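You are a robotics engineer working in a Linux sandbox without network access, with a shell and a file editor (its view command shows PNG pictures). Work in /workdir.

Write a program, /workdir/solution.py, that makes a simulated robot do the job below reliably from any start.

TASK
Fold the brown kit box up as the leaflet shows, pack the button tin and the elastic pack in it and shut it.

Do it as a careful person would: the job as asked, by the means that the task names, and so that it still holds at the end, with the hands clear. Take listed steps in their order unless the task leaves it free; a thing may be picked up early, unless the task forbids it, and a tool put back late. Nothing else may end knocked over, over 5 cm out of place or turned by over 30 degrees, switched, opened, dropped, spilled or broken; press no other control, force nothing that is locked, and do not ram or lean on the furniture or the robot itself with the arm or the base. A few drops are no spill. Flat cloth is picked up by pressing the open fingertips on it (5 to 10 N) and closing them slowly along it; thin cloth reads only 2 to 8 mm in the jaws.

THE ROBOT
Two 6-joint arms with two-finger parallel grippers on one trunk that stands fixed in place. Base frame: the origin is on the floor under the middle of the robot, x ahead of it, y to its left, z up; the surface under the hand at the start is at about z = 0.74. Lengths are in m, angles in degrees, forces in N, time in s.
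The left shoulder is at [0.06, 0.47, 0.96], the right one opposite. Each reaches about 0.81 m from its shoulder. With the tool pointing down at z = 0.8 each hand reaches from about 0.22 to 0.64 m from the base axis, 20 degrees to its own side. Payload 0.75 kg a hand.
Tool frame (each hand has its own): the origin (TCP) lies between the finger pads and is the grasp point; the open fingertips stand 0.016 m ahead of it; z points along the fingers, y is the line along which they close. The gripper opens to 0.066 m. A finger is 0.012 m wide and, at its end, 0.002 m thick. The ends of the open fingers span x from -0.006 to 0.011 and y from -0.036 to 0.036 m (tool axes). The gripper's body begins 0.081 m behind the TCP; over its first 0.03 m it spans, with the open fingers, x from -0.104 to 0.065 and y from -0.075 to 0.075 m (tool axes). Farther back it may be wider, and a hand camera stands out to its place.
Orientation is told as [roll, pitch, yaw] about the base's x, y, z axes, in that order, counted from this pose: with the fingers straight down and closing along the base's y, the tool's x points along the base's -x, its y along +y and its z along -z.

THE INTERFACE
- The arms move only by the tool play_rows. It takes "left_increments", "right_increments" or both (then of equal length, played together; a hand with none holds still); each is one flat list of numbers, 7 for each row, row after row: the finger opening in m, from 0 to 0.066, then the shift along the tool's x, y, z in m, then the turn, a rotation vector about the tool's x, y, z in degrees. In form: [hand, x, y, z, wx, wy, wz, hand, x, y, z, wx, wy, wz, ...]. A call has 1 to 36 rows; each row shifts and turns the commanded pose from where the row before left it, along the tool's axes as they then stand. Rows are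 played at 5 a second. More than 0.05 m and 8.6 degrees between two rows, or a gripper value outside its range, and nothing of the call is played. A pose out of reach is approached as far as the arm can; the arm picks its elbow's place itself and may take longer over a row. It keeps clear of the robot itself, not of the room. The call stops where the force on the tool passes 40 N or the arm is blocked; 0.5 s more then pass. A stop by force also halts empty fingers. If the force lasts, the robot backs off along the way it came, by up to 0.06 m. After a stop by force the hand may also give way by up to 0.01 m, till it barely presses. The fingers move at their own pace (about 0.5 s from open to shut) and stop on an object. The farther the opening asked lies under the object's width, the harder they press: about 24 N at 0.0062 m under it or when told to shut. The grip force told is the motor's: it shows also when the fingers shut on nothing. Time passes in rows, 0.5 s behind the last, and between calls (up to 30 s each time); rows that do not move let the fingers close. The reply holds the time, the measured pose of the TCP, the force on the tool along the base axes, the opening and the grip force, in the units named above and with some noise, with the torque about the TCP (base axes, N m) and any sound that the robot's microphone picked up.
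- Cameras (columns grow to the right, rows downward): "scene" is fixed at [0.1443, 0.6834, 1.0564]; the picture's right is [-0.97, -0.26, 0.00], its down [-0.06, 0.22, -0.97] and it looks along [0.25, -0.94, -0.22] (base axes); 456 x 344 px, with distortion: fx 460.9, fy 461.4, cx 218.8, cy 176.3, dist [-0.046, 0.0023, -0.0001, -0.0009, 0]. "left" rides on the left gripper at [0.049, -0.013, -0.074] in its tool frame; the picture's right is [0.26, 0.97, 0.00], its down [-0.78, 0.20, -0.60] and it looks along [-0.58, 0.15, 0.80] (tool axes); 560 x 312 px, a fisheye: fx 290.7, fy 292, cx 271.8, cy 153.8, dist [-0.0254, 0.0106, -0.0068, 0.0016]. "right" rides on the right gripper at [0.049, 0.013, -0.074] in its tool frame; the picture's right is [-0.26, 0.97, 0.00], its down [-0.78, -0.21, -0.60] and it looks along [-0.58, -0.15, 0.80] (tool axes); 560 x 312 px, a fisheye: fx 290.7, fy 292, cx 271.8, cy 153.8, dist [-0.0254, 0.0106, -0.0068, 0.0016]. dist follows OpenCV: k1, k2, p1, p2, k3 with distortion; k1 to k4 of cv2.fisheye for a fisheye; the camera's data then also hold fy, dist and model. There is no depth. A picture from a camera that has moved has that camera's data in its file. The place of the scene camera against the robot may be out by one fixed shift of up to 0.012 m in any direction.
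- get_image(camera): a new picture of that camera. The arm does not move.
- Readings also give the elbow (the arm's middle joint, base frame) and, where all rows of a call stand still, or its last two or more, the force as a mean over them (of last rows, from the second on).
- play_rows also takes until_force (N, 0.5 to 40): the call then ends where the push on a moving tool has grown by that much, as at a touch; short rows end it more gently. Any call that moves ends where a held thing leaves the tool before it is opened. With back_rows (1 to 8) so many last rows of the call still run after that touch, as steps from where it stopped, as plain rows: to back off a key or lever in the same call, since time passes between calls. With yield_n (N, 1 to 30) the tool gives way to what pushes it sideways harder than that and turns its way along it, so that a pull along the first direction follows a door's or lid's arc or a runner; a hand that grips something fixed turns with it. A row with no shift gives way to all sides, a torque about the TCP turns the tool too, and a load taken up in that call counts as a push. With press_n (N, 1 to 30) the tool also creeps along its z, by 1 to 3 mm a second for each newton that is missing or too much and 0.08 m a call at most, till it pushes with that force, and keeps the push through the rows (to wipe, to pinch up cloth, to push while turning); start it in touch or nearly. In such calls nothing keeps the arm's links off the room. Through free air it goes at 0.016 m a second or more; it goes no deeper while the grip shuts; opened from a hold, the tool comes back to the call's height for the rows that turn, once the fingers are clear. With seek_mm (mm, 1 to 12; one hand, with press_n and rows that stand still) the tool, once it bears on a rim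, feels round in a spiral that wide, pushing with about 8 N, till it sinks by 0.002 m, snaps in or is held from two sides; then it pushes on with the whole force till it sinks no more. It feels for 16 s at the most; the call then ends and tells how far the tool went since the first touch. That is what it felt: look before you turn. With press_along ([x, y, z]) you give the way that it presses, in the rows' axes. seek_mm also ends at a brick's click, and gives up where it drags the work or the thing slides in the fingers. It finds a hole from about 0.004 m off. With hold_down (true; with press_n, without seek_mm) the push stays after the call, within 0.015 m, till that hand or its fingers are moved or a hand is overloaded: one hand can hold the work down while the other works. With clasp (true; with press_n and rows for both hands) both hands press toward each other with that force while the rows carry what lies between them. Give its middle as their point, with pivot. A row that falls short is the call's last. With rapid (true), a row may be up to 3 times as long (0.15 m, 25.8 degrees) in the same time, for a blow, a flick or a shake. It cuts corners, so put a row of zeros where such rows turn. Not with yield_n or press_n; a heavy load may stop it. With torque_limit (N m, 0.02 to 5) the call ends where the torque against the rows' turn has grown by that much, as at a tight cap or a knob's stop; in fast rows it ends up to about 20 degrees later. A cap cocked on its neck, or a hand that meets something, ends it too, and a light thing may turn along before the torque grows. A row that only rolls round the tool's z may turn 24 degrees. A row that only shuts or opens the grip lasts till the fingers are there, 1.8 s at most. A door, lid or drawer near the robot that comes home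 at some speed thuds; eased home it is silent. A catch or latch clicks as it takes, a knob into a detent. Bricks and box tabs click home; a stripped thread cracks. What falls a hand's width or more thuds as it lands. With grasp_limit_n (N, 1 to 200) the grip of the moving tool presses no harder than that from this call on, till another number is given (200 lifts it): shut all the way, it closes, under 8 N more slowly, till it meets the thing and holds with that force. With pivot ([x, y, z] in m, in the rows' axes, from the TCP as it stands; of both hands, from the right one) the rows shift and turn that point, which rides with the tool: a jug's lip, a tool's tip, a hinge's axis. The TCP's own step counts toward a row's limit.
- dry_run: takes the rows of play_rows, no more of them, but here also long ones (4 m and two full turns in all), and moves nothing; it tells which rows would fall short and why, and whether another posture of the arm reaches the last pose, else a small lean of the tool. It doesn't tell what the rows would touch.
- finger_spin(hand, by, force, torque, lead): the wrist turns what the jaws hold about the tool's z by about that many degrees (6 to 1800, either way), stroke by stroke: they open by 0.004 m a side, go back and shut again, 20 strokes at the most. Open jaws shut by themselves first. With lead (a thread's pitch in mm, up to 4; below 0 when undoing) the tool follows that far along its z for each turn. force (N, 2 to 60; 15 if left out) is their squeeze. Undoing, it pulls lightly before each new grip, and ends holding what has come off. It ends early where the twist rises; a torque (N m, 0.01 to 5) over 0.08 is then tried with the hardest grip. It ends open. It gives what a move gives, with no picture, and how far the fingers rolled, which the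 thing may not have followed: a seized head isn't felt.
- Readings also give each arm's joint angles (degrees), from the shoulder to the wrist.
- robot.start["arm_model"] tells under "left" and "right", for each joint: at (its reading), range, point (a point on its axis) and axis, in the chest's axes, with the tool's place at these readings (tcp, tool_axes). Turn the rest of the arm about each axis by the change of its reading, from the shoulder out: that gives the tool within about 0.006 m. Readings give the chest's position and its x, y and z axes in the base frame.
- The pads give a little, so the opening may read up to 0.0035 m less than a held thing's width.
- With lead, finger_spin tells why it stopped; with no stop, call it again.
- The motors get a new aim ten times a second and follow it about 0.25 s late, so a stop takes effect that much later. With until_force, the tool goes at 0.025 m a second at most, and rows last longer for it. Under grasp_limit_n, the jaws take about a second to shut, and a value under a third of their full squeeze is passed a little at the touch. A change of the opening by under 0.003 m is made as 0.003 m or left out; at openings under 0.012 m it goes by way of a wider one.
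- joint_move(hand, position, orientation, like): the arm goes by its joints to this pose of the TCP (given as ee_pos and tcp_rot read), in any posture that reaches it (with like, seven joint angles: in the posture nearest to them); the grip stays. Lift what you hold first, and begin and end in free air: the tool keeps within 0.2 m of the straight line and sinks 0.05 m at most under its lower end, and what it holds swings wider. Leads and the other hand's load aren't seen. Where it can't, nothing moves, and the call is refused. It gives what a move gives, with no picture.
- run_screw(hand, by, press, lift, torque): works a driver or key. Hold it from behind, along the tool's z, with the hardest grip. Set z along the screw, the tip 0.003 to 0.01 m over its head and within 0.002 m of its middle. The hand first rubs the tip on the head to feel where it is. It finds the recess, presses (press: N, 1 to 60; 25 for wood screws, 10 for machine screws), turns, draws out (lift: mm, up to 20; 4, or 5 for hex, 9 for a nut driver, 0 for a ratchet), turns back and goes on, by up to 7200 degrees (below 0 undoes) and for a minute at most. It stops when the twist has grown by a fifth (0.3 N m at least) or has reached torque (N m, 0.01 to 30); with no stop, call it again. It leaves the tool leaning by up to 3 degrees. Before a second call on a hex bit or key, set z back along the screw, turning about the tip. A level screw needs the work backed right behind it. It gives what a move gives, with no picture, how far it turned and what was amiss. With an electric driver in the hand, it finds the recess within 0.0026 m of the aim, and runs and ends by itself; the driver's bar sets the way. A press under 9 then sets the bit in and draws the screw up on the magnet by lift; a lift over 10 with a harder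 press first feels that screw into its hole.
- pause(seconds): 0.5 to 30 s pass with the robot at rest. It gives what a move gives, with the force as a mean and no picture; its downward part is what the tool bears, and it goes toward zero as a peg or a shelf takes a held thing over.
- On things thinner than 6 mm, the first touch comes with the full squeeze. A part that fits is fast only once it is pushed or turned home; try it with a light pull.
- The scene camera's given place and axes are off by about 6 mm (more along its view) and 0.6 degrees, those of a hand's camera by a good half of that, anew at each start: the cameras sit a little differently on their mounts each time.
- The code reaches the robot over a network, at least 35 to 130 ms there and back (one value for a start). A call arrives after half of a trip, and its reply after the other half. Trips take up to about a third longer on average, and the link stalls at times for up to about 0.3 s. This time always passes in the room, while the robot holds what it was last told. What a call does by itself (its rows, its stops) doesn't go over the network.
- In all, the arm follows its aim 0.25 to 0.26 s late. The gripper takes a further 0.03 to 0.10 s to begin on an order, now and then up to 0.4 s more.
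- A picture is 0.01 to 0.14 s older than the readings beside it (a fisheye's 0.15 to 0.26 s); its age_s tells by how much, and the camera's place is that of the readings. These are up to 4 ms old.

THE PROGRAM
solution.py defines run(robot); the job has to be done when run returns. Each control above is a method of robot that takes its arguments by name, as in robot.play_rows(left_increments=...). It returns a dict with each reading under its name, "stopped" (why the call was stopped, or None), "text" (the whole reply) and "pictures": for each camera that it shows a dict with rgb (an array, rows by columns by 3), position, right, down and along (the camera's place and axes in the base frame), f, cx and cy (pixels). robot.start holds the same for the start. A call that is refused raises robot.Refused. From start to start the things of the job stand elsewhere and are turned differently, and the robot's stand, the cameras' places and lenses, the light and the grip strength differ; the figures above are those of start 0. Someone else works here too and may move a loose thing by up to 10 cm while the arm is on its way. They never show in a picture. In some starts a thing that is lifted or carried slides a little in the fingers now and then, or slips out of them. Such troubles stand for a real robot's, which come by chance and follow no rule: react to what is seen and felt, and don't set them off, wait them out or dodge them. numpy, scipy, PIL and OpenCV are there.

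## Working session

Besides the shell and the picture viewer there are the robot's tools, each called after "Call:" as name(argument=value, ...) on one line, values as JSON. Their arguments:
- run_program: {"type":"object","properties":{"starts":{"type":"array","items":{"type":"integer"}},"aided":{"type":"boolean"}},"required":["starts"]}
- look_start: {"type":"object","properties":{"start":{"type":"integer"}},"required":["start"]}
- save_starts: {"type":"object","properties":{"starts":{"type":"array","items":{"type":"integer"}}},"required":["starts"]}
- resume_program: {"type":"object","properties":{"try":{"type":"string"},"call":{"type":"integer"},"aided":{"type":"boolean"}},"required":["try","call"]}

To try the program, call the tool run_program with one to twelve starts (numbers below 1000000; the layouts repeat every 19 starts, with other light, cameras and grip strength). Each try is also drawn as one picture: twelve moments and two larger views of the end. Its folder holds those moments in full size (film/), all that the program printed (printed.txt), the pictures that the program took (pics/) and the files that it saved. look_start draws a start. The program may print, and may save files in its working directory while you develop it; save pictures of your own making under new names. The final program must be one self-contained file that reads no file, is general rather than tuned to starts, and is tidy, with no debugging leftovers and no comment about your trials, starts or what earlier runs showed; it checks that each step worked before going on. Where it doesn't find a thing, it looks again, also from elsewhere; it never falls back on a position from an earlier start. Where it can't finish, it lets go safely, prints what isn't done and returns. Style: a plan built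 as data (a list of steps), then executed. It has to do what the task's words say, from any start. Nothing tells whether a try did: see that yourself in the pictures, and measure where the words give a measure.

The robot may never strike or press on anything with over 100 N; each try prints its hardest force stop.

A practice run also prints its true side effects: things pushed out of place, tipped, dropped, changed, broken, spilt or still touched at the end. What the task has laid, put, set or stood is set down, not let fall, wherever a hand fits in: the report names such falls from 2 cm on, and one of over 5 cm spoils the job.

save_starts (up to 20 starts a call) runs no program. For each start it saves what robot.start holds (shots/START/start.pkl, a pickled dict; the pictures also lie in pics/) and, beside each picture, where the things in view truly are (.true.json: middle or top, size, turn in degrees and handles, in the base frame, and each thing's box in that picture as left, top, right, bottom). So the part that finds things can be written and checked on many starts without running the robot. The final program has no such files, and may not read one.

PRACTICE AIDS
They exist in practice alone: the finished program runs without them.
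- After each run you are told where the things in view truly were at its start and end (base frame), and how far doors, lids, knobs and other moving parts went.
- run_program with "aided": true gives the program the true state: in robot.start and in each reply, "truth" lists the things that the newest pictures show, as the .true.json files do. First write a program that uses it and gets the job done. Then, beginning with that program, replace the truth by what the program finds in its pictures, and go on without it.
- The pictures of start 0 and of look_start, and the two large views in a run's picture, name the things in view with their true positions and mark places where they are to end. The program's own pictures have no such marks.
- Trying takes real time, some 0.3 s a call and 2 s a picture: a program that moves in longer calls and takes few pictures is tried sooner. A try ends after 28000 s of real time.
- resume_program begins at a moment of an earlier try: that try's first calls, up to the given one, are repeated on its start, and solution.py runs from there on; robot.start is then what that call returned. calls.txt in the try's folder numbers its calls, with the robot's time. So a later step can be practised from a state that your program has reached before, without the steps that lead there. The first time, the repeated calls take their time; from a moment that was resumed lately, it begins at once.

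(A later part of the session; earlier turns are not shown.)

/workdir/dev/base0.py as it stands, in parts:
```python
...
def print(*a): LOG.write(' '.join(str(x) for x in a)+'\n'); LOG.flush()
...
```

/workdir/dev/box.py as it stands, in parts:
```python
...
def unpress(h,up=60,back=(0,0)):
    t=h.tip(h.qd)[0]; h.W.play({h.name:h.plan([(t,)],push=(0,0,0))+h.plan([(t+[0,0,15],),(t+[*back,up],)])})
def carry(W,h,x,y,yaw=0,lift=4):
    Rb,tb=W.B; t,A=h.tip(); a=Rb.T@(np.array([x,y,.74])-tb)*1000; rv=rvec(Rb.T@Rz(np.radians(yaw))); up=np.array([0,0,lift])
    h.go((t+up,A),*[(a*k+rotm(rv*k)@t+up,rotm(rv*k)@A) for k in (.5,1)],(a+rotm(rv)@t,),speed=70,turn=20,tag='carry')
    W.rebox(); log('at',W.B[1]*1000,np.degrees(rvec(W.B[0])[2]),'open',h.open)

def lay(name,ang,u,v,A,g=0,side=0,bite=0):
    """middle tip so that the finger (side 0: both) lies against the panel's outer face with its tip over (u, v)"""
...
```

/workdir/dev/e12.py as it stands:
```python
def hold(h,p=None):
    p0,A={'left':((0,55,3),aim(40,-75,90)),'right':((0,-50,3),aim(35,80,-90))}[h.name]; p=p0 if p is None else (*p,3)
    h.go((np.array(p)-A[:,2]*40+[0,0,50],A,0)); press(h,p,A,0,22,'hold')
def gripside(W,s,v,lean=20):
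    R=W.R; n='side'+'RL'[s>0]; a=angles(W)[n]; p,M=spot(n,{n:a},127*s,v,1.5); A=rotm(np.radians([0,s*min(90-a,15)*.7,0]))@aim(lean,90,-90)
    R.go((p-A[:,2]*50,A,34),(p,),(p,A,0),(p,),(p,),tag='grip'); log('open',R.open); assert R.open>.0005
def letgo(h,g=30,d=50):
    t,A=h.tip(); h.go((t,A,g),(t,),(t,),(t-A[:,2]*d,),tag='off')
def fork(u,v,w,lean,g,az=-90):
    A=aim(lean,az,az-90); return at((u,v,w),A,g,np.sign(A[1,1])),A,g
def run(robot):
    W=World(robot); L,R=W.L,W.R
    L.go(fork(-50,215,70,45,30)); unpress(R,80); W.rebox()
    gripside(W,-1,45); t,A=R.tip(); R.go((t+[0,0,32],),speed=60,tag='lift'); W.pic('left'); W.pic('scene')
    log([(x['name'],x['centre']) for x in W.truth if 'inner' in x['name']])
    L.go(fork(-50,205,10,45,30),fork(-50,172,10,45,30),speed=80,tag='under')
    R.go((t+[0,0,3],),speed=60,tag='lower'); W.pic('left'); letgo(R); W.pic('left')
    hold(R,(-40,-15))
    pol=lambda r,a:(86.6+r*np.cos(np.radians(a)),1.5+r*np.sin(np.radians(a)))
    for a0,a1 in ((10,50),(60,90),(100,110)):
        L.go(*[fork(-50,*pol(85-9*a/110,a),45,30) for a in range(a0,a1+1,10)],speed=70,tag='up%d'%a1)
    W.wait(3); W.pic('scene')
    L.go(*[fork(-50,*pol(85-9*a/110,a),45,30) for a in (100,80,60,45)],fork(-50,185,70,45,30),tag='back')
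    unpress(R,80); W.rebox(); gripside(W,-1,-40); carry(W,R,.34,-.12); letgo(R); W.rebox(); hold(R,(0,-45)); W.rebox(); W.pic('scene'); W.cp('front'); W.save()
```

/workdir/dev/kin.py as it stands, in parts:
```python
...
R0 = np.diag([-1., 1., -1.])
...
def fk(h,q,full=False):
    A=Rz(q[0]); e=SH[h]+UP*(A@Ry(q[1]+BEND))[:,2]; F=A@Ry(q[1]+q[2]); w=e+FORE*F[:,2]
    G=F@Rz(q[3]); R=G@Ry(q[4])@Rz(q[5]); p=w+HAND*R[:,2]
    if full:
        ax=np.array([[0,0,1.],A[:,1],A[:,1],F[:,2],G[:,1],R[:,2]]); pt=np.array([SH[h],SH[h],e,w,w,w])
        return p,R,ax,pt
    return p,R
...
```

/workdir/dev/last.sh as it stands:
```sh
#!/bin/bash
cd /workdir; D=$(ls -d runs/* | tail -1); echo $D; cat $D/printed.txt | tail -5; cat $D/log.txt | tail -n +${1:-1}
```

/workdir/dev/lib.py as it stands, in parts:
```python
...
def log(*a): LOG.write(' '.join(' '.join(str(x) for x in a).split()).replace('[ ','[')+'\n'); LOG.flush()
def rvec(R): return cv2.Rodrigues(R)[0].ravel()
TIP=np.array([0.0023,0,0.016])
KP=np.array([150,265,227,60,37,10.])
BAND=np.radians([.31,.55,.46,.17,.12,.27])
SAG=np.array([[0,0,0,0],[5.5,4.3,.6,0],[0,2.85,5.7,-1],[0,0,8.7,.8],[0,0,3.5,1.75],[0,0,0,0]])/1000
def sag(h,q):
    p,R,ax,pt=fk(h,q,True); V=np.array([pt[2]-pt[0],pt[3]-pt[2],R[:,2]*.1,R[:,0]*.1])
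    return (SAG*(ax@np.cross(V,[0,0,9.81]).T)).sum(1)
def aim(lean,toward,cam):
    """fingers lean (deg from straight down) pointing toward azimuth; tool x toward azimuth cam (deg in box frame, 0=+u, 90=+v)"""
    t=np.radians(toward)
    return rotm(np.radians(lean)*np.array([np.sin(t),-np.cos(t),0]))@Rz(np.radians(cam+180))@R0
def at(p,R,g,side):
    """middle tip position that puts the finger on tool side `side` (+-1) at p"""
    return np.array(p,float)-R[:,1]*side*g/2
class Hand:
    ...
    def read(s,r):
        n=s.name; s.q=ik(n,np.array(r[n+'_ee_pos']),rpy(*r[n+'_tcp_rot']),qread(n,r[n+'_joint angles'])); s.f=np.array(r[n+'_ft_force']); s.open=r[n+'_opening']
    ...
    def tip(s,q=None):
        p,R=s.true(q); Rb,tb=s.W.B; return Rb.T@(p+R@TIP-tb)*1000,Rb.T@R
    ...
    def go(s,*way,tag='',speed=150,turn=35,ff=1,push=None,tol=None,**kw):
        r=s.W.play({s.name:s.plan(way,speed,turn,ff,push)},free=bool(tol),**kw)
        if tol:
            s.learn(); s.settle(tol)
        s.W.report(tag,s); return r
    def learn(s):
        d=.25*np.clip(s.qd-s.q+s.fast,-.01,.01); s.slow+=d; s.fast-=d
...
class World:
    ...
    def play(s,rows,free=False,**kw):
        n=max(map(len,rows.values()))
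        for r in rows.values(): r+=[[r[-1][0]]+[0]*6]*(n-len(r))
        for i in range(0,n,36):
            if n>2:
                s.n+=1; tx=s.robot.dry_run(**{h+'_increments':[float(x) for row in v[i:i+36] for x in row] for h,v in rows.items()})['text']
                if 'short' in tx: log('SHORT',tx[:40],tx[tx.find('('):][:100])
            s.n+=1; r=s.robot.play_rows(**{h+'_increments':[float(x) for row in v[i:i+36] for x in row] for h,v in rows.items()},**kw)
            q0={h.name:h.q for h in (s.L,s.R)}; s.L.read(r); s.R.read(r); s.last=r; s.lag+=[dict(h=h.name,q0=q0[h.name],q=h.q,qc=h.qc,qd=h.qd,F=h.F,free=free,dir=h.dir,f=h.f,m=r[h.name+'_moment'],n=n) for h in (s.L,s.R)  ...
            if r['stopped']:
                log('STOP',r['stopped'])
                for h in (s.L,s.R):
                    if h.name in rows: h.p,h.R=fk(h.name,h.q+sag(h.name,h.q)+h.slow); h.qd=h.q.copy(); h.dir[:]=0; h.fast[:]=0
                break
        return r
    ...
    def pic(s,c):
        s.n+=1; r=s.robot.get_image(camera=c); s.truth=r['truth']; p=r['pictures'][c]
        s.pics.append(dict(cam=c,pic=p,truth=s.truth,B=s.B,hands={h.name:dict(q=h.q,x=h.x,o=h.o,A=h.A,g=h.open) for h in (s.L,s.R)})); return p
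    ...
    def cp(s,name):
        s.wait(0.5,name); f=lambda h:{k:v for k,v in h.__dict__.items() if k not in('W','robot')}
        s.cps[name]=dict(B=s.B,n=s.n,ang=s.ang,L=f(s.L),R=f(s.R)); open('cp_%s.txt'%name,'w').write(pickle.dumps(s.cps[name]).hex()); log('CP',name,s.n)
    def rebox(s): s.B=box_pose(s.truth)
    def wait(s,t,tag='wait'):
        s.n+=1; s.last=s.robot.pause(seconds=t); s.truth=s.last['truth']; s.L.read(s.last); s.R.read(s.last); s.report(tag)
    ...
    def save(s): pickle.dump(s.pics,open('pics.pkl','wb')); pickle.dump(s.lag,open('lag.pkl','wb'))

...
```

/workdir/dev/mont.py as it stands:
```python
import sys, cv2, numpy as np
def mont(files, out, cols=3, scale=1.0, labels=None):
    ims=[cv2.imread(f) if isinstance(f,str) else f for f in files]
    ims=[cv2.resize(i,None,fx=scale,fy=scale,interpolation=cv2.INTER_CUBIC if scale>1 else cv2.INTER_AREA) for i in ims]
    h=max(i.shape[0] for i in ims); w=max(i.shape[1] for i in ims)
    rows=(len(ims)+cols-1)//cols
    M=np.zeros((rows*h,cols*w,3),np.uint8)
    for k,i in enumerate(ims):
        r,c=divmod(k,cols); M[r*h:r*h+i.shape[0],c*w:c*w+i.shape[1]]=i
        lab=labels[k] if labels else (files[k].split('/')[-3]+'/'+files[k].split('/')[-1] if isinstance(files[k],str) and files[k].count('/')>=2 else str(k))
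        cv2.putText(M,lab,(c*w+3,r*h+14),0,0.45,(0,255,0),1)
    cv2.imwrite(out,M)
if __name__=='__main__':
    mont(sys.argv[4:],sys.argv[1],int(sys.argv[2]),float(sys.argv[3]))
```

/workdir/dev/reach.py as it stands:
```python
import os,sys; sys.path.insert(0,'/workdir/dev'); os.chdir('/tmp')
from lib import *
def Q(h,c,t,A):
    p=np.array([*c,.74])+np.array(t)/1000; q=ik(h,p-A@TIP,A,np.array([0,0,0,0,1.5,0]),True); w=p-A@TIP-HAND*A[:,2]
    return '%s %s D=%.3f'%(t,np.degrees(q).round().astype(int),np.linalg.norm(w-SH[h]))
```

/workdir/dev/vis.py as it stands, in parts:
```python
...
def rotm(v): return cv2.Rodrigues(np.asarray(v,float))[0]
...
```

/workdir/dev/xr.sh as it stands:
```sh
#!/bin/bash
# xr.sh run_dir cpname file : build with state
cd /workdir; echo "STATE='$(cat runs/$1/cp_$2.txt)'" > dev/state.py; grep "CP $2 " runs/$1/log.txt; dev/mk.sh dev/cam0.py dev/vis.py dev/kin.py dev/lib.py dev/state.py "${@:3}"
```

Call:
resume_program(try="029_start6", call=136, aided=true)

```text
start 6: the program ran to its end; ended at 245 s after 39 calls; force stops 1, the hardest at 40 N; side effects: kit box right side is still touched; picture: runs/030_start6/film.png
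truly, at the start (base frame, m): brown kit box middle [0.377, -0.12, 0.741], turned 161.0 degrees; button tin middle [0.428, 0.218, 0.755], turned 29.0 degrees; brown kit box inside top [0.377, -0.122, 0.743], turned 161.0 degrees; elastic pack middle [0.393, 0.294, 0.755], turned 20.0 degrees; notions tray middle [0.411, 0.256, 0.746], turned 25.0 degrees; brown kit box right side middle [0.262, -0.082, 0.741], turned to 0.0 degrees (shut 90.0, open 0.0); brown kit box front wall middle [0.412, -0.015, 0.741], turned to -0.0 degrees (shut 90.0, open 0.0); brown kit box right front ear middle [0.298, 0.025, 0.741], turned to -0.0 degrees (shut 90.0, open 0.0); brown kit box wall top middle [0.421, 0.011, 0.741], turned to -0.0 degrees (shut 90.0, open 0.0); brown kit box back wall middle [0.342, -0.226, 0.741], turned to -0.0 degrees (shut 90.0, open 0.0); brown kit box inner wall middle [0.43, 0.037, 0.741], turned to -0.0 degrees (shut 90.0, open 0.0); brown kit box right back ear middle [0.227, -0.187, 0.741], turned to 0.0 degrees (shut 90.0, open 0.0); brown kit box left side middle [0.492, -0.159, 0.741], turned to 0.0 degrees (shut 90.0, open 0.0); brown kit box left front ear middle [0.528, -0.052, 0.741], turned to -0.0 degrees (shut 90.0, open 0.0); brown kit box left back ear middle [0.457, -0.264, 0.741], turned to 0.0 degrees (shut 90.0, open 0.0); brown kit box lid middle [0.308, -0.326, 0.741], turned to -0.0 degrees (shut 90.0, open 0.0)
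truly, at the end (base frame, m): brown kit box middle [0.377, -0.165, 0.741], turned -177.0 degrees; button tin middle [0.428, 0.218, 0.755], turned 29.0 degrees; brown kit box inside top [0.377, -0.167, 0.743], turned -177.0 degrees; elastic pack middle [0.393, 0.294, 0.755], turned 20.0 degrees; brown kit box right side middle [0.276, -0.171, 0.766], turned to 78.2 degrees (shut 90.0, open 0.0); brown kit box right back ear middle [0.307, -0.255, 0.771], turned to 84.8 degrees (shut 90.0, open 0.0); brown kit box inner wall middle [0.368, 0.001, 0.742], turned to 0.0 degrees (shut 90.0, open 0.0); brown kit box wall top middle [0.369, -0.026, 0.742], turned to 0.0 degrees (shut 90.0, open 0.0); brown kit box right front ear middle [0.299, -0.083, 0.771], turned to 84.2 degrees (shut 90.0, open 0.0); brown kit box front wall middle [0.371, -0.054, 0.742], turned to 0.0 degrees (shut 90.0, open 0.0); brown kit box back wall middle [0.383, -0.276, 0.742], turned to 0.0 degrees (shut 90.0, open 0.0); brown kit box left back ear middle [0.468, -0.245, 0.777], turned to 87.3 degrees (shut 90.0, open 0.0); brown kit box lid middle [0.389, -0.382, 0.742], turned to -0.0 degrees (shut 90.0, open 0.0); brown kit box left side middle [0.487, -0.159, 0.762], turned to 56.9 degrees (shut 90.0, open 0.0); notions tray middle [0.411, 0.256, 0.746], turned 25.0 degrees; brown kit box left lid wing middle [0.5, -0.379, 0.742], turned to 0.2 degrees (shut 90.0, open 0.0)
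truly, parts that move: brown kit box right side turns from 90 (shut) to 0 (open) degrees: 0 at the start, 0 to 135.7 on the way, 78.2 at the end; brown kit box front wall turns from 90 (shut) to 0 (open) degrees: -0 at the start, -0 to 0.3 on the way, 0 at the end; brown kit box right front ear turns from 90 (shut) to 0 (open) degrees: -0 at the start, -2.5 to 147.6 on the way, 84.2 at the end; brown kit box wall top turns from 90 (shut) to 0 (open) degrees: -0 at the start, -0 to -0 on the way, 0 at the end; brown kit box back wall turns from 90 (shut) to 0 (open) degrees: -0 at the start, -0.6 to 0.2 on the way, 0 at the end; brown kit box inner wall turns from 90 (shut) to 0 (open) degrees: -0 at the start, -0 to -0 on the way, 0 at the end; brown kit box right back ear turns from 90 (shut) to 0 (open) degrees: 0 at the start, -2.5 to 148.6 on the way, 84.8 at the end; brown kit box left side turns from 90 (shut) to 0 (open) degrees: 0 at the start, 0 to 110.6 on the way, 56.9 at the end
```

```bash
cd /workdir && dev/last.sh; D=$(ls -d runs/* | tail -1); ls $D/pics; python3 dev/mont.py v/a.png 3 0.8 $D/pics/*.png
```

```text
runs/030_start6
grip r[-102 56 46] e[5 11 16] f[-5 -5 4] m[2 -4 -9] box 10 -0 z0 y-1 t0 beL=87 beR=85 feL=80 feR=84 sL=57 sR=72
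open 0.0015
STOP stopped in row 8 (right hand): the held thing left the tool; the commanded pose is now the measured one
lift r[-96 65 94] e[0 0 0] f[-1 -4 0] m[3 -5 6] box 5 10 z1 y0 t0 beL=87 beR=85 feL=80 feR=84 sL=57 sR=72
[('brown kit box inner wall', [0.388, -0.004, 0.742])]
under l[-56 162 15] e[-6 1 -5] f[-4 7 3] m[-11 2 -9] box 5 10 z1 y0 t0 beL=87 beR=85 feL=80 feR=84 sL=57 sR=72
lower r[-103 55 48] e[-1 -1 -1] f[2 1 4] m[-10 13 -2] box 5 10 z1 y0 t0 beL=87 beR=85 feL=80 feR=84 sL=57 sR=72
off r[-113 36 92] e[-1 -1 -1] f[5 6 -4] m[8 -9 0] box -6 12 z1 y2 t0 beL=87 beR=85 feL=80 feR=84 sL=57 sR=64
hold r[-38 -13 2] e[2 2 0] f[-7 -5 30] m[16 28 7] box -5 13 z0 y2 t0 beL=87 beR=85 feL=80 feR=84 sL=57 sR=64
up50 l[-55 129 65] e[-5 1 -9] f[-5 6 0] m[-3 -11 1] box -5 13 z0 y2 t0 beL=87 beR=85 feL=80 feR=84 sL=57 sR=64
up90 l[-56 77 84] e[-6 1 -6] f[-6 10 2] m[-10 -10 5] box -5 13 z0 y2 t0 beL=87 beR=85 feL=80 feR=84 sL=57 sR=64
up110 l[-56 50 78] e[-6 0 -5] f[-7 12 2] m[-8 -8 3] box -5 13 z0 y2 t0 beL=87 beR=85 feL=80 feR=84 sL=57 sR=64
wait box -5 13 z0 y2 t0 beL=87 beR=85 feL=80 feR=84 sL=57 sR=64
back l[-56 175 73] e[-6 1 -8] f[6 -8 -5] m[7 -6 10] box -5 13 z0 y2 t0 beL=87 beR=85 feL=80 feR=84 sL=57 sR=64
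grip r[-107 -36 29] e[3 4 1] f[-2 -3 4] m[-7 -12 -9] box -3 3 z0 y0 t0 beL=87 beR=85 feL=80 feR=84 sL=57 sR=78
open 0.0019
LIMIT right [48.9 11.9 140. 50. 8.6 -89.4] [-126.3 -8.1 33.5]
173_left.json
173_left.png
174_scene.json
174_scene.png
179_left.json
179_left.png
182_left.json
182_left.png
198_scene.json
198_scene.png
```

```bash
cd /workdir && sed -i 's/def gripside(W,s,v,lean=20)/def gripside(W,s,v,lean=0)/; s/min(90-a,15)\*.7/min(90-a,10)*.5/; s/gripside(W,-1,-40); carry/gripside(W,1,-40); carry/' dev/e12.py && dev/xr.sh 029_start6 ears dev/box.py dev/e12.py
```

```text
CP ears 136
```

Call:
resume_program(try="029_start6", call=136, aided=true)

```text
start 6: the program crashed; ended at 210 s after 6 calls; force stops 0; side effects: none; picture: runs/031_start6/film.png
truly, at the start (base frame, m): brown kit box middle [0.377, -0.12, 0.741], turned 161.0 degrees; button tin middle [0.428, 0.218, 0.755], turned 29.0 degrees; brown kit box inside top [0.377, -0.122, 0.743], turned 161.0 degrees; elastic pack middle [0.393, 0.294, 0.755], turned 20.0 degrees; notions tray middle [0.411, 0.256, 0.746], turned 25.0 degrees; brown kit box right side middle [0.262, -0.082, 0.741], turned to 0.0 degrees (shut 90.0, open 0.0); brown kit box front wall middle [0.412, -0.015, 0.741], turned to -0.0 degrees (shut 90.0, open 0.0); brown kit box right front ear middle [0.298, 0.025, 0.741], turned to -0.0 degrees (shut 90.0, open 0.0); brown kit box wall top middle [0.421, 0.011, 0.741], turned to -0.0 degrees (shut 90.0, open 0.0); brown kit box back wall middle [0.342, -0.226, 0.741], turned to -0.0 degrees (shut 90.0, open 0.0); brown kit box inner wall middle [0.43, 0.037, 0.741], turned to -0.0 degrees (shut 90.0, open 0.0); brown kit box right back ear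 middle [0.227, -0.187, 0.741], turned to 0.0 degrees (shut 90.0, open 0.0); brown kit box left side middle [0.492, -0.159, 0.741], turned to 0.0 degrees (shut 90.0, open 0.0); brown kit box left front ear middle [0.528, -0.052, 0.741], turned to -0.0 degrees (shut 90.0, open 0.0); brown kit box left back ear middle [0.457, -0.264, 0.741], turned to 0.0 degrees (shut 90.0, open 0.0); brown kit box lid middle [0.308, -0.326, 0.741], turned to -0.0 degrees (shut 90.0, open 0.0)
truly, at the end (base frame, m): brown kit box middle [0.385, -0.181, 0.741], turned -179.0 degrees; button tin middle [0.428, 0.218, 0.755], turned 29.0 degrees; brown kit box inside top [0.385, -0.183, 0.743], turned -179.0 degrees; elastic pack middle [0.393, 0.294, 0.755], turned 20.0 degrees; brown kit box right front ear middle [0.305, -0.097, 0.774], turned to 84.4 degrees (shut 90.0, open 0.0); brown kit box right side middle [0.28, -0.183, 0.765], turned to 70.1 degrees (shut 90.0, open 0.0); brown kit box inner wall middle [0.38, -0.014, 0.742], turned to -0.0 degrees (shut 90.0, open 0.0); brown kit box front wall middle [0.382, -0.07, 0.742], turned to 0.0 degrees (shut 90.0, open 0.0); brown kit box wall top middle [0.381, -0.042, 0.742], turned to -0.0 degrees (shut 90.0, open 0.0); brown kit box right back ear middle [0.308, -0.268, 0.774], turned to 84.8 degrees (shut 90.0, open 0.0); brown kit box left front ear middle [0.468, -0.091, 0.778], turned to 80.6 degrees (shut 90.0, open 0.0); brown kit box back wall middle [0.387, -0.292, 0.742], turned to 0.0 degrees (shut 90.0, open 0.0); brown kit box left side middle [0.495, -0.178, 0.762], turned to 56.9 degrees (shut 90.0, open 0.0); brown kit box left back ear middle [0.473, -0.263, 0.777], turned to 87.5 degrees (shut 90.0, open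 0.0); notions tray middle [0.411, 0.256, 0.746], turned 25.0 degrees; brown kit box lid middle [0.39, -0.398, 0.741], turned to -0.0 degrees (shut 90.0, open 0.0)
truly, parts that move: brown kit box right side turns from 90 (shut) to 0 (open) degrees: 0 at the start, 0 to 70.1 on the way, 70.1 at the end; brown kit box front wall turns from 90 (shut) to 0 (open) degrees: -0 at the start, -0 to -0 on the way, 0 at the end; brown kit box right front ear turns from 90 (shut) to 0 (open) degrees: -0 at the start, -0 to 84.4 on the way, 84.4 at the end; brown kit box wall top turns from 90 (shut) to 0 (open) degrees: -0 at the start, -0 to -0 on the way, -0 at the end; brown kit box back wall turns from 90 (shut) to 0 (open) degrees: -0 at the start, -0 to -0 on the way, 0 at the end; brown kit box inner wall turns from 90 (shut) to 0 (open) degrees: -0 at the start, -0 to -0 on the way, -0 at the end; brown kit box right back ear turns from 90 (shut) to 0 (open) degrees: 0 at the start, 0 to 84.9 on the way, 84.8 at the end; brown kit box left side turns from 90 (shut) to 0 (open) degrees: 0 at the start, 0 to 56.9 on the way, 56.9 at the end
Traceback (most recent call last):
  File "solution.py", line 356, in run
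    gripside(W,-1,45); t,A=R.tip(); R.go((t+[0,0,32],),speed=60,tag='lift'); W.pic('left'); W.pic('scene')
    ~~~~~~~~^^^^^^^^^
  File "solution.py", line 348, in gripside
    R.go((p-A[:,2]*50,A,34),(p,),(p,A,0),(p,),(p,),tag='grip'); log('open',R.open); assert R.open>.0005
                                                                                           ^^^^^^^^^^^^
AssertionError
```

```bash
cd /workdir && dev/last.sh; D=$(ls -d runs/* | tail -1); python3 dev/mont.py v/a.png 3 0.8 $D/pics/*.png
```

```text
runs/031_start6
    ~~~~~~~~^^^^^^^^^
  File "solution.py", line 348, in gripside
    R.go((p-A[:,2]*50,A,34),(p,),(p,A,0),(p,),(p,),tag='grip'); log('open',R.open); assert R.open>.0005
                                                                                           ^^^^^^^^^^^^
AssertionError
grip r[-100 54 46] e[6 9 16] f[-1 0 2] m[4 3 4] box 0 0 z0 y0 t0 beL=88 beR=85 feL=81 feR=84 sL=57 sR=70
open 0.0
[ WARN:0@0.009] global loadsave.cpp:275 findDecoder imread_('runs/031_start6/pics/*.png'): can't open/read file: check file path/integrity
Traceback (most recent call last):
  File "/workdir/dev/mont.py", line 14, in <module>
    mont(sys.argv[4:],sys.argv[1],int(sys.argv[2]),float(sys.argv[3]))
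    ~~~~^^^^^^^^^^^^^^^^^^^^^^^^^^^^^^^^^^^^^^^^^^^^^^^^^^^^^^^^^^^^^^
  File "/workdir/dev/mont.py", line 4, in mont
    ims=[cv2.resize(i,None,fx=scale,fy=scale,interpolation=cv2.INTER_CUBIC if scale>1 else cv2.INTER_AREA) for i in ims]
         ~~~~~~~~~~^^^^^^^^^^^^^^^^^^^^^^^^^^^^^^^^^^^^^^^^^^^^^^^^^^^^^^^^^^^^^^^^^^^^^^^^^^^^^^^^^^^^^^^
cv2.error: OpenCV(4.12.0) /io/opencv/modules/imgproc/src/resize.cpp:4208: error: (-215:Assertion failed) !ssize.empty() in function 'resize'
```

```bash
cd /workdir && python3 - <<'EOF'
s=open('dev/lib.py').read()
s=s.replace("""                    if h.name in rows: h.p,h.R=fk(h.name,h.q+sag(h.name,h.q)+h.slow); h.qd=h.q.copy(); h.dir[:]=0; h.fast[:]=0""","""                    h.sync()""")
s=s.replace("    def learn(s):","    def sync(h): h.p,h.R=fk(h.name,h.q+sag(h.name,h.q)+h.slow); h.qd=h.q.copy(); h.dir[:]=0; h.fast[:]=0; h.F=np.zeros(3)\n    def learn(s):")
open('dev/lib.py','w').write(s)
s=open('dev/e12.py').read()
s=s.replace("    L.go(fork(-50,215,70,45,30));","    R.sync(); L.go(fork(-50,215,70,45,30));")
open('dev/e12.py','w').write(s)
EOF
dev/xr.sh 029_start6 ears dev/box.py dev/e12.py
```

```text
CP ears 136
```

Call:
resume_program(try="029_start6", call=136, aided=true)

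```text
start 6: the program crashed; ended at 246 s after 39 calls; force stops 0; side effects: none; picture: runs/032_start6/film.png
truly, at the start (base frame, m): brown kit box middle [0.377, -0.12, 0.741], turned 161.0 degrees; button tin middle [0.428, 0.218, 0.755], turned 29.0 degrees; brown kit box inside top [0.377, -0.122, 0.743], turned 161.0 degrees; elastic pack middle [0.393, 0.294, 0.755], turned 20.0 degrees; notions tray middle [0.411, 0.256, 0.746], turned 25.0 degrees; brown kit box right side middle [0.262, -0.082, 0.741], turned to 0.0 degrees (shut 90.0, open 0.0); brown kit box front wall middle [0.412, -0.015, 0.741], turned to -0.0 degrees (shut 90.0, open 0.0); brown kit box right front ear middle [0.298, 0.025, 0.741], turned to -0.0 degrees (shut 90.0, open 0.0); brown kit box wall top middle [0.421, 0.011, 0.741], turned to -0.0 degrees (shut 90.0, open 0.0); brown kit box back wall middle [0.342, -0.226, 0.741], turned to -0.0 degrees (shut 90.0, open 0.0); brown kit box inner wall middle [0.43, 0.037, 0.741], turned to -0.0 degrees (shut 90.0, open 0.0); brown kit box right back ear middle [0.227, -0.187, 0.741], turned to 0.0 degrees (shut 90.0, open 0.0); brown kit box left side middle [0.492, -0.159, 0.741], turned to 0.0 degrees (shut 90.0, open 0.0); brown kit box left front ear middle [0.528, -0.052, 0.741], turned to -0.0 degrees (shut 90.0, open 0.0); brown kit box left back ear middle [0.457, -0.264, 0.741], turned to 0.0 degrees (shut 90.0, open 0.0); brown kit box lid middle [0.308, -0.326, 0.741], turned to -0.0 degrees (shut 90.0, open 0.0)
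truly, at the end (base frame, m): brown kit box middle [0.382, -0.187, 0.741], turned -179.0 degrees; button tin middle [0.428, 0.218, 0.755], turned 29.0 degrees; brown kit box inside top [0.382, -0.188, 0.743], turned -179.0 degrees; elastic pack middle [0.393, 0.294, 0.755], turned 20.0 degrees; brown kit box left side middle [0.492, -0.185, 0.762], turned to 56.9 degrees (shut 90.0, open 0.0); brown kit box left back ear middle [0.47, -0.27, 0.777], turned to 87.4 degrees (shut 90.0, open 0.0); brown kit box inner wall middle [0.38, -0.051, 0.805], turned to 1.0 degrees (shut 90.0, open 0.0); brown kit box wall top middle [0.38, -0.067, 0.783], turned to 1.0 degrees (shut 90.0, open 0.0); brown kit box right front ear middle [0.306, -0.102, 0.773], turned to 84.4 degrees (shut 90.0, open 0.0); brown kit box front wall middle [0.38, -0.085, 0.761], turned to 51.4 degrees (shut 90.0, open 0.0); brown kit box back wall middle [0.384, -0.298, 0.741], turned to 0.0 degrees (shut 90.0, open 0.0); brown kit box left lid wing middle [0.497, -0.405, 0.742], turned to 0.2 degrees (shut 90.0, open 0.0); brown kit box right back ear middle [0.307, -0.274, 0.773], turned to 84.8 degrees (shut 90.0, open 0.0); brown kit box right side middle [0.279, -0.189, 0.765], turned to 74.2 degrees (shut 90.0, open 0.0); brown kit box lid middle [0.386, -0.404, 0.741], turned to -0.0 degrees (shut 90.0, open 0.0); kit box leaflet middle [0.742, -0.084, 0.873], turned -101.0 degrees
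truly, parts that move: brown kit box right side turns from 90 (shut) to 0 (open) degrees: 0 at the start, 0 to 85 on the way, 74.2 at the end; brown kit box front wall turns from 90 (shut) to 0 (open) degrees: -0 at the start, -0 to 97.7 on the way, 51.4 at the end; brown kit box right front ear turns from 90 (shut) to 0 (open) degrees: -0 at the start, -0 to 129.8 on the way, 84.4 at the end; brown kit box wall top turns from 90 (shut) to 0 (open) degrees: -0 at the start, -0 to 8.2 on the way, 1 at the end; brown kit box back wall turns from 90 (shut) to 0 (open) degrees: -0 at the start, -0 to 1.5 on the way, 0 at the end; brown kit box inner wall turns from 90 (shut) to 0 (open) degrees: -0 at the start, -0 to 7.2 on the way, 1 at the end; brown kit box right back ear turns from 90 (shut) to 0 (open) degrees: 0 at the start, 0 to 84.9 on the way, 84.8 at the end; brown kit box left side turns from 90 (shut) to 0 (open) degrees: 0 at the start, 0 to 56.9 on the way, 56.9 at the end
Traceback (most recent call last):
  File "solution.py", line 367, in run
    unpress(R,80); W.rebox(); gripside(W,1,-40); carry(W,R,.34,-.12); letgo(R); W.rebox(); hold(R,(0,-45)); W.rebox(); W.pic('scene'); W.cp('front'); W.save()
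                              ~~~~~~~~^^^^^^^^^
  File "solution.py", line 349, in gripside
    R.go((p-A[:,2]*50,A,34),(p,),(p,A,0),(p,),(p,),tag='grip'); log('open',R.open); assert R.open>.0005
                                                                                           ^^^^^^^^^^^^
AssertionError
```

```bash
cd /workdir && dev/last.sh; D=$(ls -d runs/* | tail -1); python3 dev/mont.py v/a.png 3 0.8 $D/pics/*.png
```

```text
runs/032_start6
                              ~~~~~~~~^^^^^^^^^
  File "solution.py", line 349, in gripside
    R.go((p-A[:,2]*50,A,34),(p,),(p,A,0),(p,),(p,),tag='grip'); log('open',R.open); assert R.open>.0005
                                                                                           ^^^^^^^^^^^^
AssertionError
grip r[-104 41 30] e[3 -4 0] f[1 0 5] m[-3 -13 8] box -3 -1 z0 y0 t0 beL=87 beR=85 feL=80 feR=84 sL=57 sR=84
open 0.0019
lift r[-106 40 59] e[-2 -1 -3] f[-1 0 -6] m[4 -12 -7] box -7 -2 z17 y0 t7 beL=87 beR=85 feL=80 feR=84 sL=57 sR=78
[('brown kit box inner wall', [0.375, -0.017, 0.758])]
under l[-53 164 19] e[-3 3 -2] f[-5 8 3] m[-3 1 -14] box -6 -4 z17 y0 t7 F=1 beL=87 beR=85 feL=80 feR=84 sL=57 sR=78
lower r[-104 38 31] e[0 -3 -2] f[2 1 3] m[9 0 6] box -5 -5 z1 y0 t0 F=8 I=3 T=4 beL=87 beR=85 feL=80 feR=84 sL=57 sR=85
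off r[-110 36 78] e[-1 -3 -3] f[0 -1 -6] m[6 -10 -3] box -5 -6 z5 y0 t3 B=2 F=2 I=2 T=2 beL=87 beR=85 feL=80 feR=84 sL=57 sR=78
hold r[-39 -14 2] e[1 1 0] f[-5 -4 32] m[22 30 11] box -3 -6 z0 y0 t0 F=8 I=4 T=4 beL=87 beR=85 feL=80 feR=84 sL=57 sR=78
up50 l[-52 134 64] e[-2 6 -10] f[-4 8 -2] m[-1 -7 2] box -3 -6 z0 y0 t0 F=36 I=7 T=8 beL=87 beR=85 feL=80 feR=84 sL=57 sR=78
up90 l[-51 79 89] e[-1 3 -1] f[-6 12 2] m[-7 -10 6] box -3 -6 z0 y0 t0 F=79 I=6 T=7 beL=87 beR=85 feL=83 feR=87 sL=57 sR=78
up110 l[-47 55 83] e[3 5 -1] f[-7 15 3] m[-3 -7 4] box -3 -6 z0 y0 t0 F=97 I=6 T=8 beL=87 beR=85 feL=104 feR=130 sL=57 sR=76
wait box -3 -6 z0 y0 t0 F=98 I=6 T=8 beL=87 beR=85 feL=105 feR=129 sL=57 sR=74
back l[-54 176 77] e[-4 1 -3] f[5 -9 -4] m[7 -7 13] box -3 -6 z0 y0 t0 F=51 I=1 T=1 beL=87 beR=85 feL=81 feR=84 sL=57 sR=74
grip r[111 -42 28] e[-2 -2 1] f[2 1 3] m[1 6 0] box 0 0 z0 y0 t0 F=51 I=1 T=1 beL=87 beR=85 feL=81 feR=84 sL=57 sR=74
open 0.0
```

```bash
cd /workdir && D=runs/032_start6; ls $D/film; tail -5 $D/calls.txt; python3 dev/mont.py v/a.png 2 1 $(ls $D/film/* | tail -2) $(ls $D/pics/*scene.png | tail -2)
```

```text
00_199s.png
01_210s.png
02_210s.png
03_212s.png
04_212s.png
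05_224s.png
06_224s.png
07_237s.png
08_237s.png
09_237s.png
10_237s.png
11_246s.png
171 239.3 s play_rows
172 239.3 s dry_run
173 242.1 s play_rows
174 242.2 s dry_run
175 245.5 s play_rows
```

View /workdir/v/a.png

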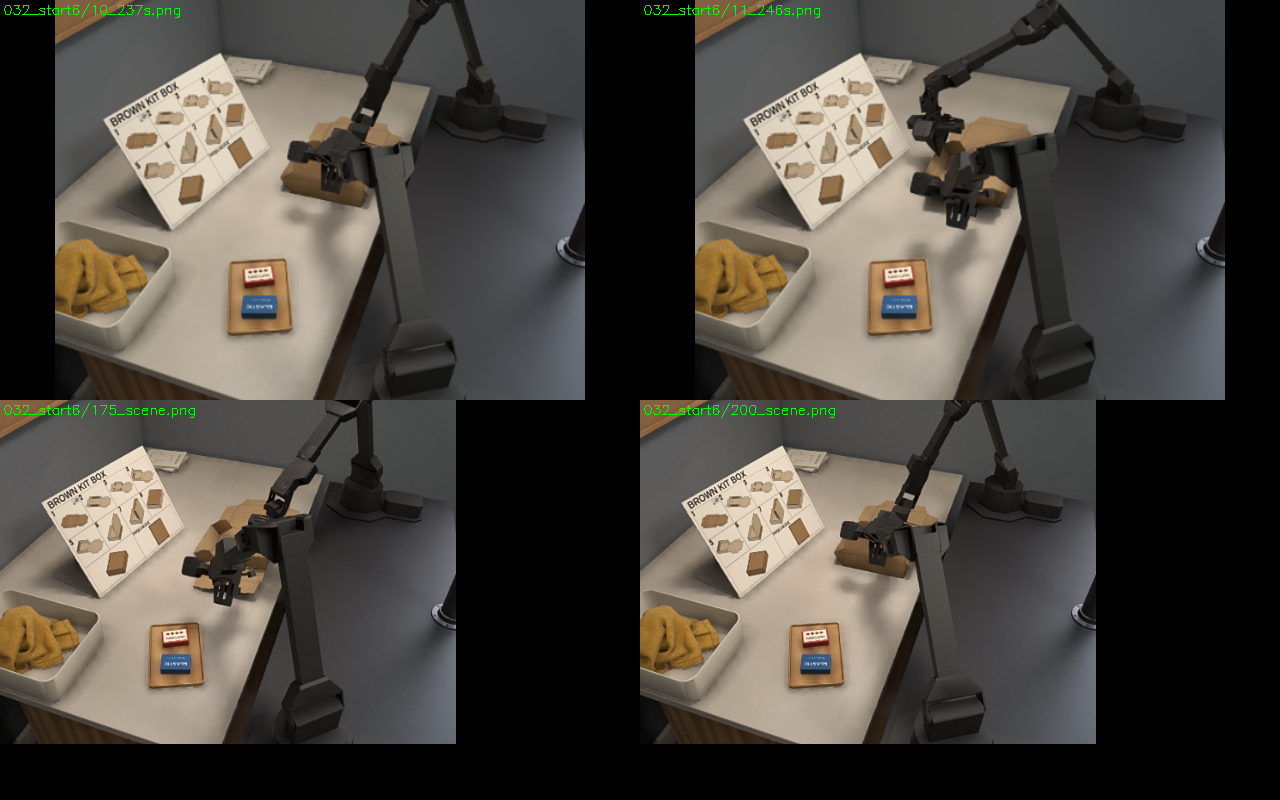

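```bash
cd /workdir && python3 - <<'EOF'
s=open('dev/e12.py').read()
s=s.replace("R.go((p-A[:,2]*50,A,34),(p,),(p,A,0),(p,),(p,),tag='grip')","R.go((p-A[:,2]*50,A,34),(p,),(p,),(p,),(p,),(p,A,0),(p,),(p,),tag='grip')")
s=s.replace("aim(35,80,-90))}","aim(40,85,180))}")
s=s[:s.index("def run(")]
open('dev/steps.py','w').write(s+'''
pol=lambda r,a,c=(86.6,1.5):(c[0]+r*np.cos(np.radians(a)),c[1]+r*np.sin(np.radians(a)))
def raisefront(W):
    L,R=W.L,W.R
    gripside(W,-1,45); t,A=R.tip(); R.go((t+[0,0,32],),speed=60,tag='lift')
    L.go(fork(-50,205,10,45,30),fork(-50,172,10,45,30),speed=80,tag='under')
    R.go((t+[0,0,3],),speed=60,tag='lower'); letgo(R)
    hold(R,(-40,-15))
    L.go(*[fork(-50,*pol(86,a),45,30) for a in range(10,101,10)],speed=70,tag='up')
    W.wait(2)
    L.go(*[fork(-50,*pol(86,a),45,30) for a in (80,60,45)],fork(-50,185,70,45,30),tag='back')
''')
open('dev/e12.py','w').write('''
def roll(W):
    L=W.L; u=-20
    def pa(v,w,g,lam=10):
        A=rotm(np.radians([-lam,0,0]))@aim(15,0,180); return at((u,v,w),A,g,-1),A,g
    L.go(pa(165,100,50),pa(*pol(90,48),50),tag='start')
    L.go(*[pa(*pol(90,a),50) for a in range(55,96,10)],speed=70,tag='F95')
    c=(81,50.5)
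    for As in ((110,125,140),(155,170),(185,)):
        L.go(*[pa(*pol(40,a,c),50) for a in As],speed=60,tag='p%d'%As[-1])
    W.pic('scene')
    for a in (200,215,230,245,262):
        v,w=pol(40,a,c); L.go(pa(v,w,min(50,89-v),10*min(1,(262-a)/45)),speed=60,tag='p%d'%a); log(L.open)
    L.go(pa(82,12,0,0),pa(82,12,0,0),pa(82,12,0,0),tag='shut'); log(L.open,W.last['text'][-300:])
    W.wait(1); t,A=L.tip(); L.go((t,A,26),(t,),(t,),tag='open'); L.go((t+[0,0,60],),speed=60,tag='up'); L.go((t+[0,100,100],),tag='up')
def run(robot):
    W=World(robot); L,R=W.L,W.R
    R.sync(); L.go(fork(-50,215,70,45,30)); unpress(R,80); W.rebox(); raisefront(W); L.go(fork(-50,260,110,45,30))
    unpress(R,80); W.rebox(); gripside(W,1,-40); carry(W,R,.34,-.12); letgo(R); W.rebox(); hold(R,(-10,-35)); W.rebox(); W.cp('front')
    roll(W); W.pic('scene'); W.pic('left'); W.cp('rolled'); W.save()
''')
EOF
dev/xr.sh 029_start6 ears dev/box.py dev/steps.py dev/e12.py; cat > /tmp/r1.py <<'EOF'
exec(open('/workdir/dev/reach.py').read())
c=(.34,-.12)
for lam,t in ((10,(-20,190,95)),(10,(-20,67,45)),(0,(-20,83,12))):
    print(Q('left',c,t,rotm(np.radians([-lam,0,0]))@aim(15,0,180)))
print(Q('right',c,(-10,-35,2),aim(40,85,180)),Q('right',(.385,-.185),(-40,-15,2),aim(40,85,180)))
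print(rotm(np.radians([-10,0,0]))@R0)
EOF
python3 /tmp/r1.py
```

```text
CP ears 136
(-20, 190, 95) [-60  23 102  13  40 -71] D=0.426
(-20, 67, 45) [-67  47  69  13  50 -76] D=0.530
(-20, 83, 12) [-68  54  62  16  60 -75] D=0.547
(-10, -35, 2) [ 34  31 128 101  31 -61] D=0.319 (-40, -15, 2) [ 26  30 130  95  34 -63] D=0.310
[[-1.   0.   0. ]
 [ 0.   1.  -0.2]
 [ 0.  -0.2 -1. ]]
```

Call:
resume_program(try="029_start6", call=136, aided=true)

```text
start 6: the program ran to its end; ended at 289 s after 77 calls; force stops 1, the hardest at 42 N; side effects: kit box is still touched; picture: runs/033_start6/film.png
truly, at the start (base frame, m): brown kit box middle [0.377, -0.12, 0.741], turned 161.0 degrees; button tin middle [0.428, 0.218, 0.755], turned 29.0 degrees; brown kit box inside top [0.377, -0.122, 0.743], turned 161.0 degrees; elastic pack middle [0.393, 0.294, 0.755], turned 20.0 degrees; notions tray middle [0.411, 0.256, 0.746], turned 25.0 degrees; brown kit box right side middle [0.262, -0.082, 0.741], turned to 0.0 degrees (shut 90.0, open 0.0); brown kit box front wall middle [0.412, -0.015, 0.741], turned to -0.0 degrees (shut 90.0, open 0.0); brown kit box right front ear middle [0.298, 0.025, 0.741], turned to -0.0 degrees (shut 90.0, open 0.0); brown kit box wall top middle [0.421, 0.011, 0.741], turned to -0.0 degrees (shut 90.0, open 0.0); brown kit box back wall middle [0.342, -0.226, 0.741], turned to -0.0 degrees (shut 90.0, open 0.0); brown kit box inner wall middle [0.43, 0.037, 0.741], turned to -0.0 degrees (shut 90.0, open 0.0); brown kit box right back ear middle [0.227, -0.187, 0.741], turned to 0.0 degrees (shut 90.0, open 0.0); brown kit box left side middle [0.492, -0.159, 0.741], turned to 0.0 degrees (shut 90.0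, open 0.0); brown kit box left front ear middle [0.528, -0.052, 0.741], turned to -0.0 degrees (shut 90.0, open 0.0); brown kit box left back ear middle [0.457, -0.264, 0.741], turned to 0.0 degrees (shut 90.0, open 0.0); brown kit box lid middle [0.308, -0.326, 0.741], turned to -0.0 degrees (shut 90.0, open 0.0)
truly, at the end (base frame, m): brown kit box middle [0.338, -0.127, 0.741], turned -180.0 degrees; button tin middle [0.428, 0.218, 0.755], turned 29.0 degrees; brown kit box inside top [0.338, -0.128, 0.743], turned -180.0 degrees; elastic pack middle [0.393, 0.294, 0.755], turned 20.0 degrees; brown kit box back wall middle [0.338, -0.238, 0.741], turned to 0.2 degrees (shut 90.0, open 0.0); brown kit box inner wall middle [0.337, 0.014, 0.8], turned to 1.3 degrees (shut 90.0, open 0.0); brown kit box right back ear middle [0.262, -0.213, 0.772], turned to 84.7 degrees (shut 90.0, open 0.0); brown kit box left back ear middle [0.422, -0.211, 0.776], turned to 87.3 degrees (shut 90.0, open 0.0); brown kit box right side middle [0.235, -0.127, 0.765], turned to 75.6 degrees (shut 90.0, open 0.0); brown kit box wall top middle [0.337, -0.004, 0.78], turned to 1.2 degrees (shut 90.0, open 0.0); brown kit box left side middle [0.446, -0.126, 0.763], turned to 62.5 degrees (shut 90.0, open 0.0); brown kit box front wall middle [0.338, -0.023, 0.759], turned to 46.2 degrees (shut 90.0, open 0.0); brown kit box right front ear middle [0.263, -0.041, 0.772], turned to 84.4 degrees (shut 90.0, open 0.0); brown kit box left front ear middle [0.42, -0.038, 0.777], turned to 80.6 degrees (shut 90.0, open 0.0); brown kit box lid middle [0.339, -0.344, 0.742], turned to -0.2 degrees (shut 90.0, open 0.0); brown kit box left lid wing middle [0.45, -0.347, 0.742], turned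 to 0.2 degrees (shut 90.0, open 0.0)
truly, parts that move: brown kit box right side turns from 90 (shut) to 0 (open) degrees: 0 at the start, 0 to 84.8 on the way, 75.6 at the end; brown kit box front wall turns from 90 (shut) to 0 (open) degrees: -0 at the start, -0 to 89.4 on the way, 46.2 at the end; brown kit box right front ear turns from 90 (shut) to 0 (open) degrees: -0 at the start, -0 to 91.7 on the way, 84.4 at the end; brown kit box wall top turns from 90 (shut) to 0 (open) degrees: -0 at the start, -0 to 7.1 on the way, 1.2 at the end; brown kit box back wall turns from 90 (shut) to 0 (open) degrees: -0 at the start, -0.2 to 1.5 on the way, 0.2 at the end; brown kit box inner wall turns from 90 (shut) to 0 (open) degrees: -0 at the start, -0 to 6.3 on the way, 1.3 at the end; brown kit box right back ear turns from 90 (shut) to 0 (open) degrees: 0 at the start, 0 to 84.9 on the way, 84.7 at the end; brown kit box left side turns from 90 (shut) to 0 (open) degrees: 0 at the start, 0 to 83.2 on the way, 62.5 at the end
```

```bash
cd /workdir && dev/last.sh | sed 's/be[LR]=[0-9]* //g'; D=$(ls -d runs/* | tail -1); python3 dev/mont.py v/a.png 3 0.9 $D/pics/*.png
```

```text
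runs/033_start6
grip r[-104 42 30] e[2 -3 0] f[1 0 6] m[-7 -11 10] box -3 0 z0 y1 t0 feL=80 feR=84 sL=57 sR=83
open 0.0019
lift r[-107 40 58] e[-2 -2 -4] f[-2 -1 -6] m[3 -8 -5] box -8 -4 z17 y0 t7 feL=80 feR=84 sL=57 sR=78
under l[-53 164 19] e[-3 3 -2] f[-4 8 4] m[1 -1 -13] box -6 -5 z17 y0 t7 F=1 feL=80 feR=84 sL=57 sR=78
lower r[-104 39 32] e[0 -3 -1] f[2 2 3] m[11 0 1] box -5 -4 z1 y0 t0 F=8 I=3 T=4 feL=80 feR=84 sL=57 sR=85
off r[-110 36 79] e[-2 -3 -3] f[0 -1 -5] m[7 -8 -2] box -4 -6 z6 y0 t3 B=2 F=2 I=2 T=2 feL=80 feR=84 sL=57 sR=78
hold r[-40 -15 2] e[0 0 0] f[-9 -6 36] m[39 57 15] box -4 -7 z0 y0 t0 F=8 I=3 T=4 feL=80 feR=84 sL=57 sR=78
up l[-51 64 95] e[-1 3 -1] f[-6 13 1] m[-5 -8 -1] box -4 -7 z0 y0 t0 F=89 I=6 T=7 feL=91 feR=89 sL=57 sR=78
wait box -4 -7 z0 y0 t0 F=89 I=6 T=7 feL=91 feR=90 sL=57 sR=78
STOP stopped in row 2 (right hand): the force on the tool passed its limit at 42 N (the readings are from after the stop); the commanded pose is now the measured one
back l[-46 69 98] e[0 0 0] f[-6 12 2] m[0 -5 -1] box -3 -6 z0 y0 t0 F=88 I=3 T=4 feL=89 feR=89 sL=57 sR=78
grip r[107 -44 29] e[-6 -4 2] f[-2 -1 10] m[5 22 -4] box -6 -1 z0 y0 t0 F=47 I=1 T=1 feL=81 feR=84 sL=62 sR=77
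open 0.0063
carry r[63 20 34] e[-2 -3 4] f[-1 -3 10] m[-30 34 17] box -36 63 z0 y0 t0 F=46 I=1 T=1 feL=81 feR=84 sL=83 sR=77
at [345. -125. 740.] 0.9999999999999002 open 0.0019
off r[101 -45 79] e[-3 -3 -4] f[0 0 -5] m[10 -7 4] box -8 -2 z1 y-1 t0 F=46 I=1 T=1 feL=81 feR=84 sL=62 sR=77
hold r[-11 -35 2] e[-1 0 0] f[-8 -8 35] m[63 62 26] box 0 0 z0 y0 t0 F=46 I=1 T=1 feL=81 feR=84 sL=62 sR=77
front box 0 0 z0 y0 t0 F=46 I=1 T=1 feL=81 feR=84 sL=62 sR=77
CP front 180
start l[-23 168 61] e[-3 -4 -3] f[-4 9 2] m[15 9 -4] box 0 0 z0 y0 t0 F=46 I=1 T=1 feL=81 feR=84 sL=62 sR=77
F95 l[-23 99 84] e[-3 -4 -3] f[-4 11 0] m[-6 -10 -15] box 0 0 z0 y0 t0 F=46 I=1 T=1 feL=81 feR=84 sL=62 sR=77
p140 l[-23 71 69] e[-3 -4 -3] f[-4 11 1] m[-2 -7 -14] box 0 0 z0 y0 t0 F=46 I=1 T=1 feL=81 feR=84 sL=62 sR=77
p170 l[-23 61 51] e[-3 -5 -2] f[-3 10 1] m[11 6 -3] box 0 0 z0 y0 t0 F=46 I=1 T=1 feL=81 feR=84 sL=62 sR=77
p185 l[-24 61 40] e[-4 -5 -2] f[0 -2 4] m[11 5 7] box 1 0 z0 y0 t0 F=46 I=1 T=1 feL=81 feR=84 sL=62 sR=77
p200 l[-24 64 28] e[-4 -2 -5] f[-2 8 2] m[11 10 -2] box 1 0 z0 y0 t0 F=46 I=1 T=1 feL=81 feR=84 sL=62 sR=77
0.046
p215 l[-24 64 21] e[-4 -5 -3] f[0 -3 4] m[15 10 -6] box 1 0 z0 y0 t0 F=46 I=1 T=1 feL=81 feR=84 sL=62 sR=77
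0.0409
p230 l[-23 67 16] e[-3 -5 -2] f[-6 12 2] m[-15 7 9] box 1 0 z0 y0 t0 F=46 I=1 T=1 feL=81 feR=84 sL=62 sR=77
0.034
p245 l[-22 72 12] e[-2 -5 -1] f[-5 14 2] m[-12 4 12] box 1 0 z0 y0 t0 F=46 I=1 T=1 feL=81 feR=84 sL=62 sR=78
0.025
p262 l[-21 78 10] e[-1 -4 -1] f[-5 15 4] m[-14 3 0] box 1 0 z0 y0 t0 F=46 I=1 T=1 feL=81 feR=83 sL=62 sR=77
0.0141
shut l[-22 77 11] e[-2 -5 -1] f[-2 6 0] m[8 -3 10] box 1 0 z0 y0 t0 F=46 I=1 T=1 feL=81 feR=92 sL=62 sR=76
0.0 .4, 29.7, 0.0, 129.1, 103.8, 30.0, -62.4] right_elbow: [0.229, -0.3632, 1.1911] left joints allow a turn about the tool's z of: [240.0, -100.0] chest position: [-0.0005, 0.0001, 0.9599] chest axes: [[1.0, 0.0, 0.0005], [0.0, 1.0, -0.0001], [-0.0005, 0.0001, 1.0]] stops so far: 2, the hardest at 42 N
wait box 1 0 z0 y0 t0 F=46 I=1 T=1 feL=81 feR=92 sL=62 sR=76
open l[-26 74 9] e[-4 -3 -2] f[-5 15 4] m[4 -3 6] box 1 0 z0 y0 t0 F=46 I=1 T=1 feL=81 feR=86 sL=62 sR=76
up l[-26 73 64] e[-4 -4 -7] f[2 -5 -5] m[-6 -10 6] box 1 0 z0 y0 t0 F=46 I=1 T=1 feL=81 feR=84 sL=62 sR=76
up l[-25 173 105] e[-3 -5 -5] f[5 -11 -3] m[5 9 17] box 1 0 z0 y0 t0 F=46 I=1 T=1 feL=81 feR=84 sL=62 sR=76
rolled box 1 0 z0 y0 t0 F=46 I=1 T=1 feL=81 feR=84 sL=62 sR=76
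CP rolled 213
```

```bash
cd /workdir && python3 - <<'EOF'
s=open('dev/e12.py').read()
a=s.index("    L.go(pa(165"); b=s.index("    c=(81")
s=s[:a]+"""    def pl(F,lam,bite=2):
        A=pa(0,0,50,lam)[1]; return lay('inner',dict(front=F,top=7,inner=6),u,174,A,50,-1,bite),A,50
    p=pl(38,35,-6); L.go((p[0]+[0,10,40],*p[1:]),p,tag='start')
    L.go(*[pl(F,35-25*(F-40)/55) for F in range(40,96,11)],speed=70,tag='F95')
"""+s[b:]
s=s[:s.index("    R.sync()")]+"    roll(W); W.pic('scene'); W.pic('left'); W.cp('rolled'); W.save()\n"
s=s.replace("    roll(W); W","    R.go(R.tip(R.qd),push=(0,0,-14),tag='less'); roll(W); W").replace(",W.last['text'][-300:]","")
open('dev/e12.py','w').write(s)
EOF
dev/xr.sh 033_start6 front dev/box.py dev/steps.py dev/e12.py
```

```text
CP front 180
```

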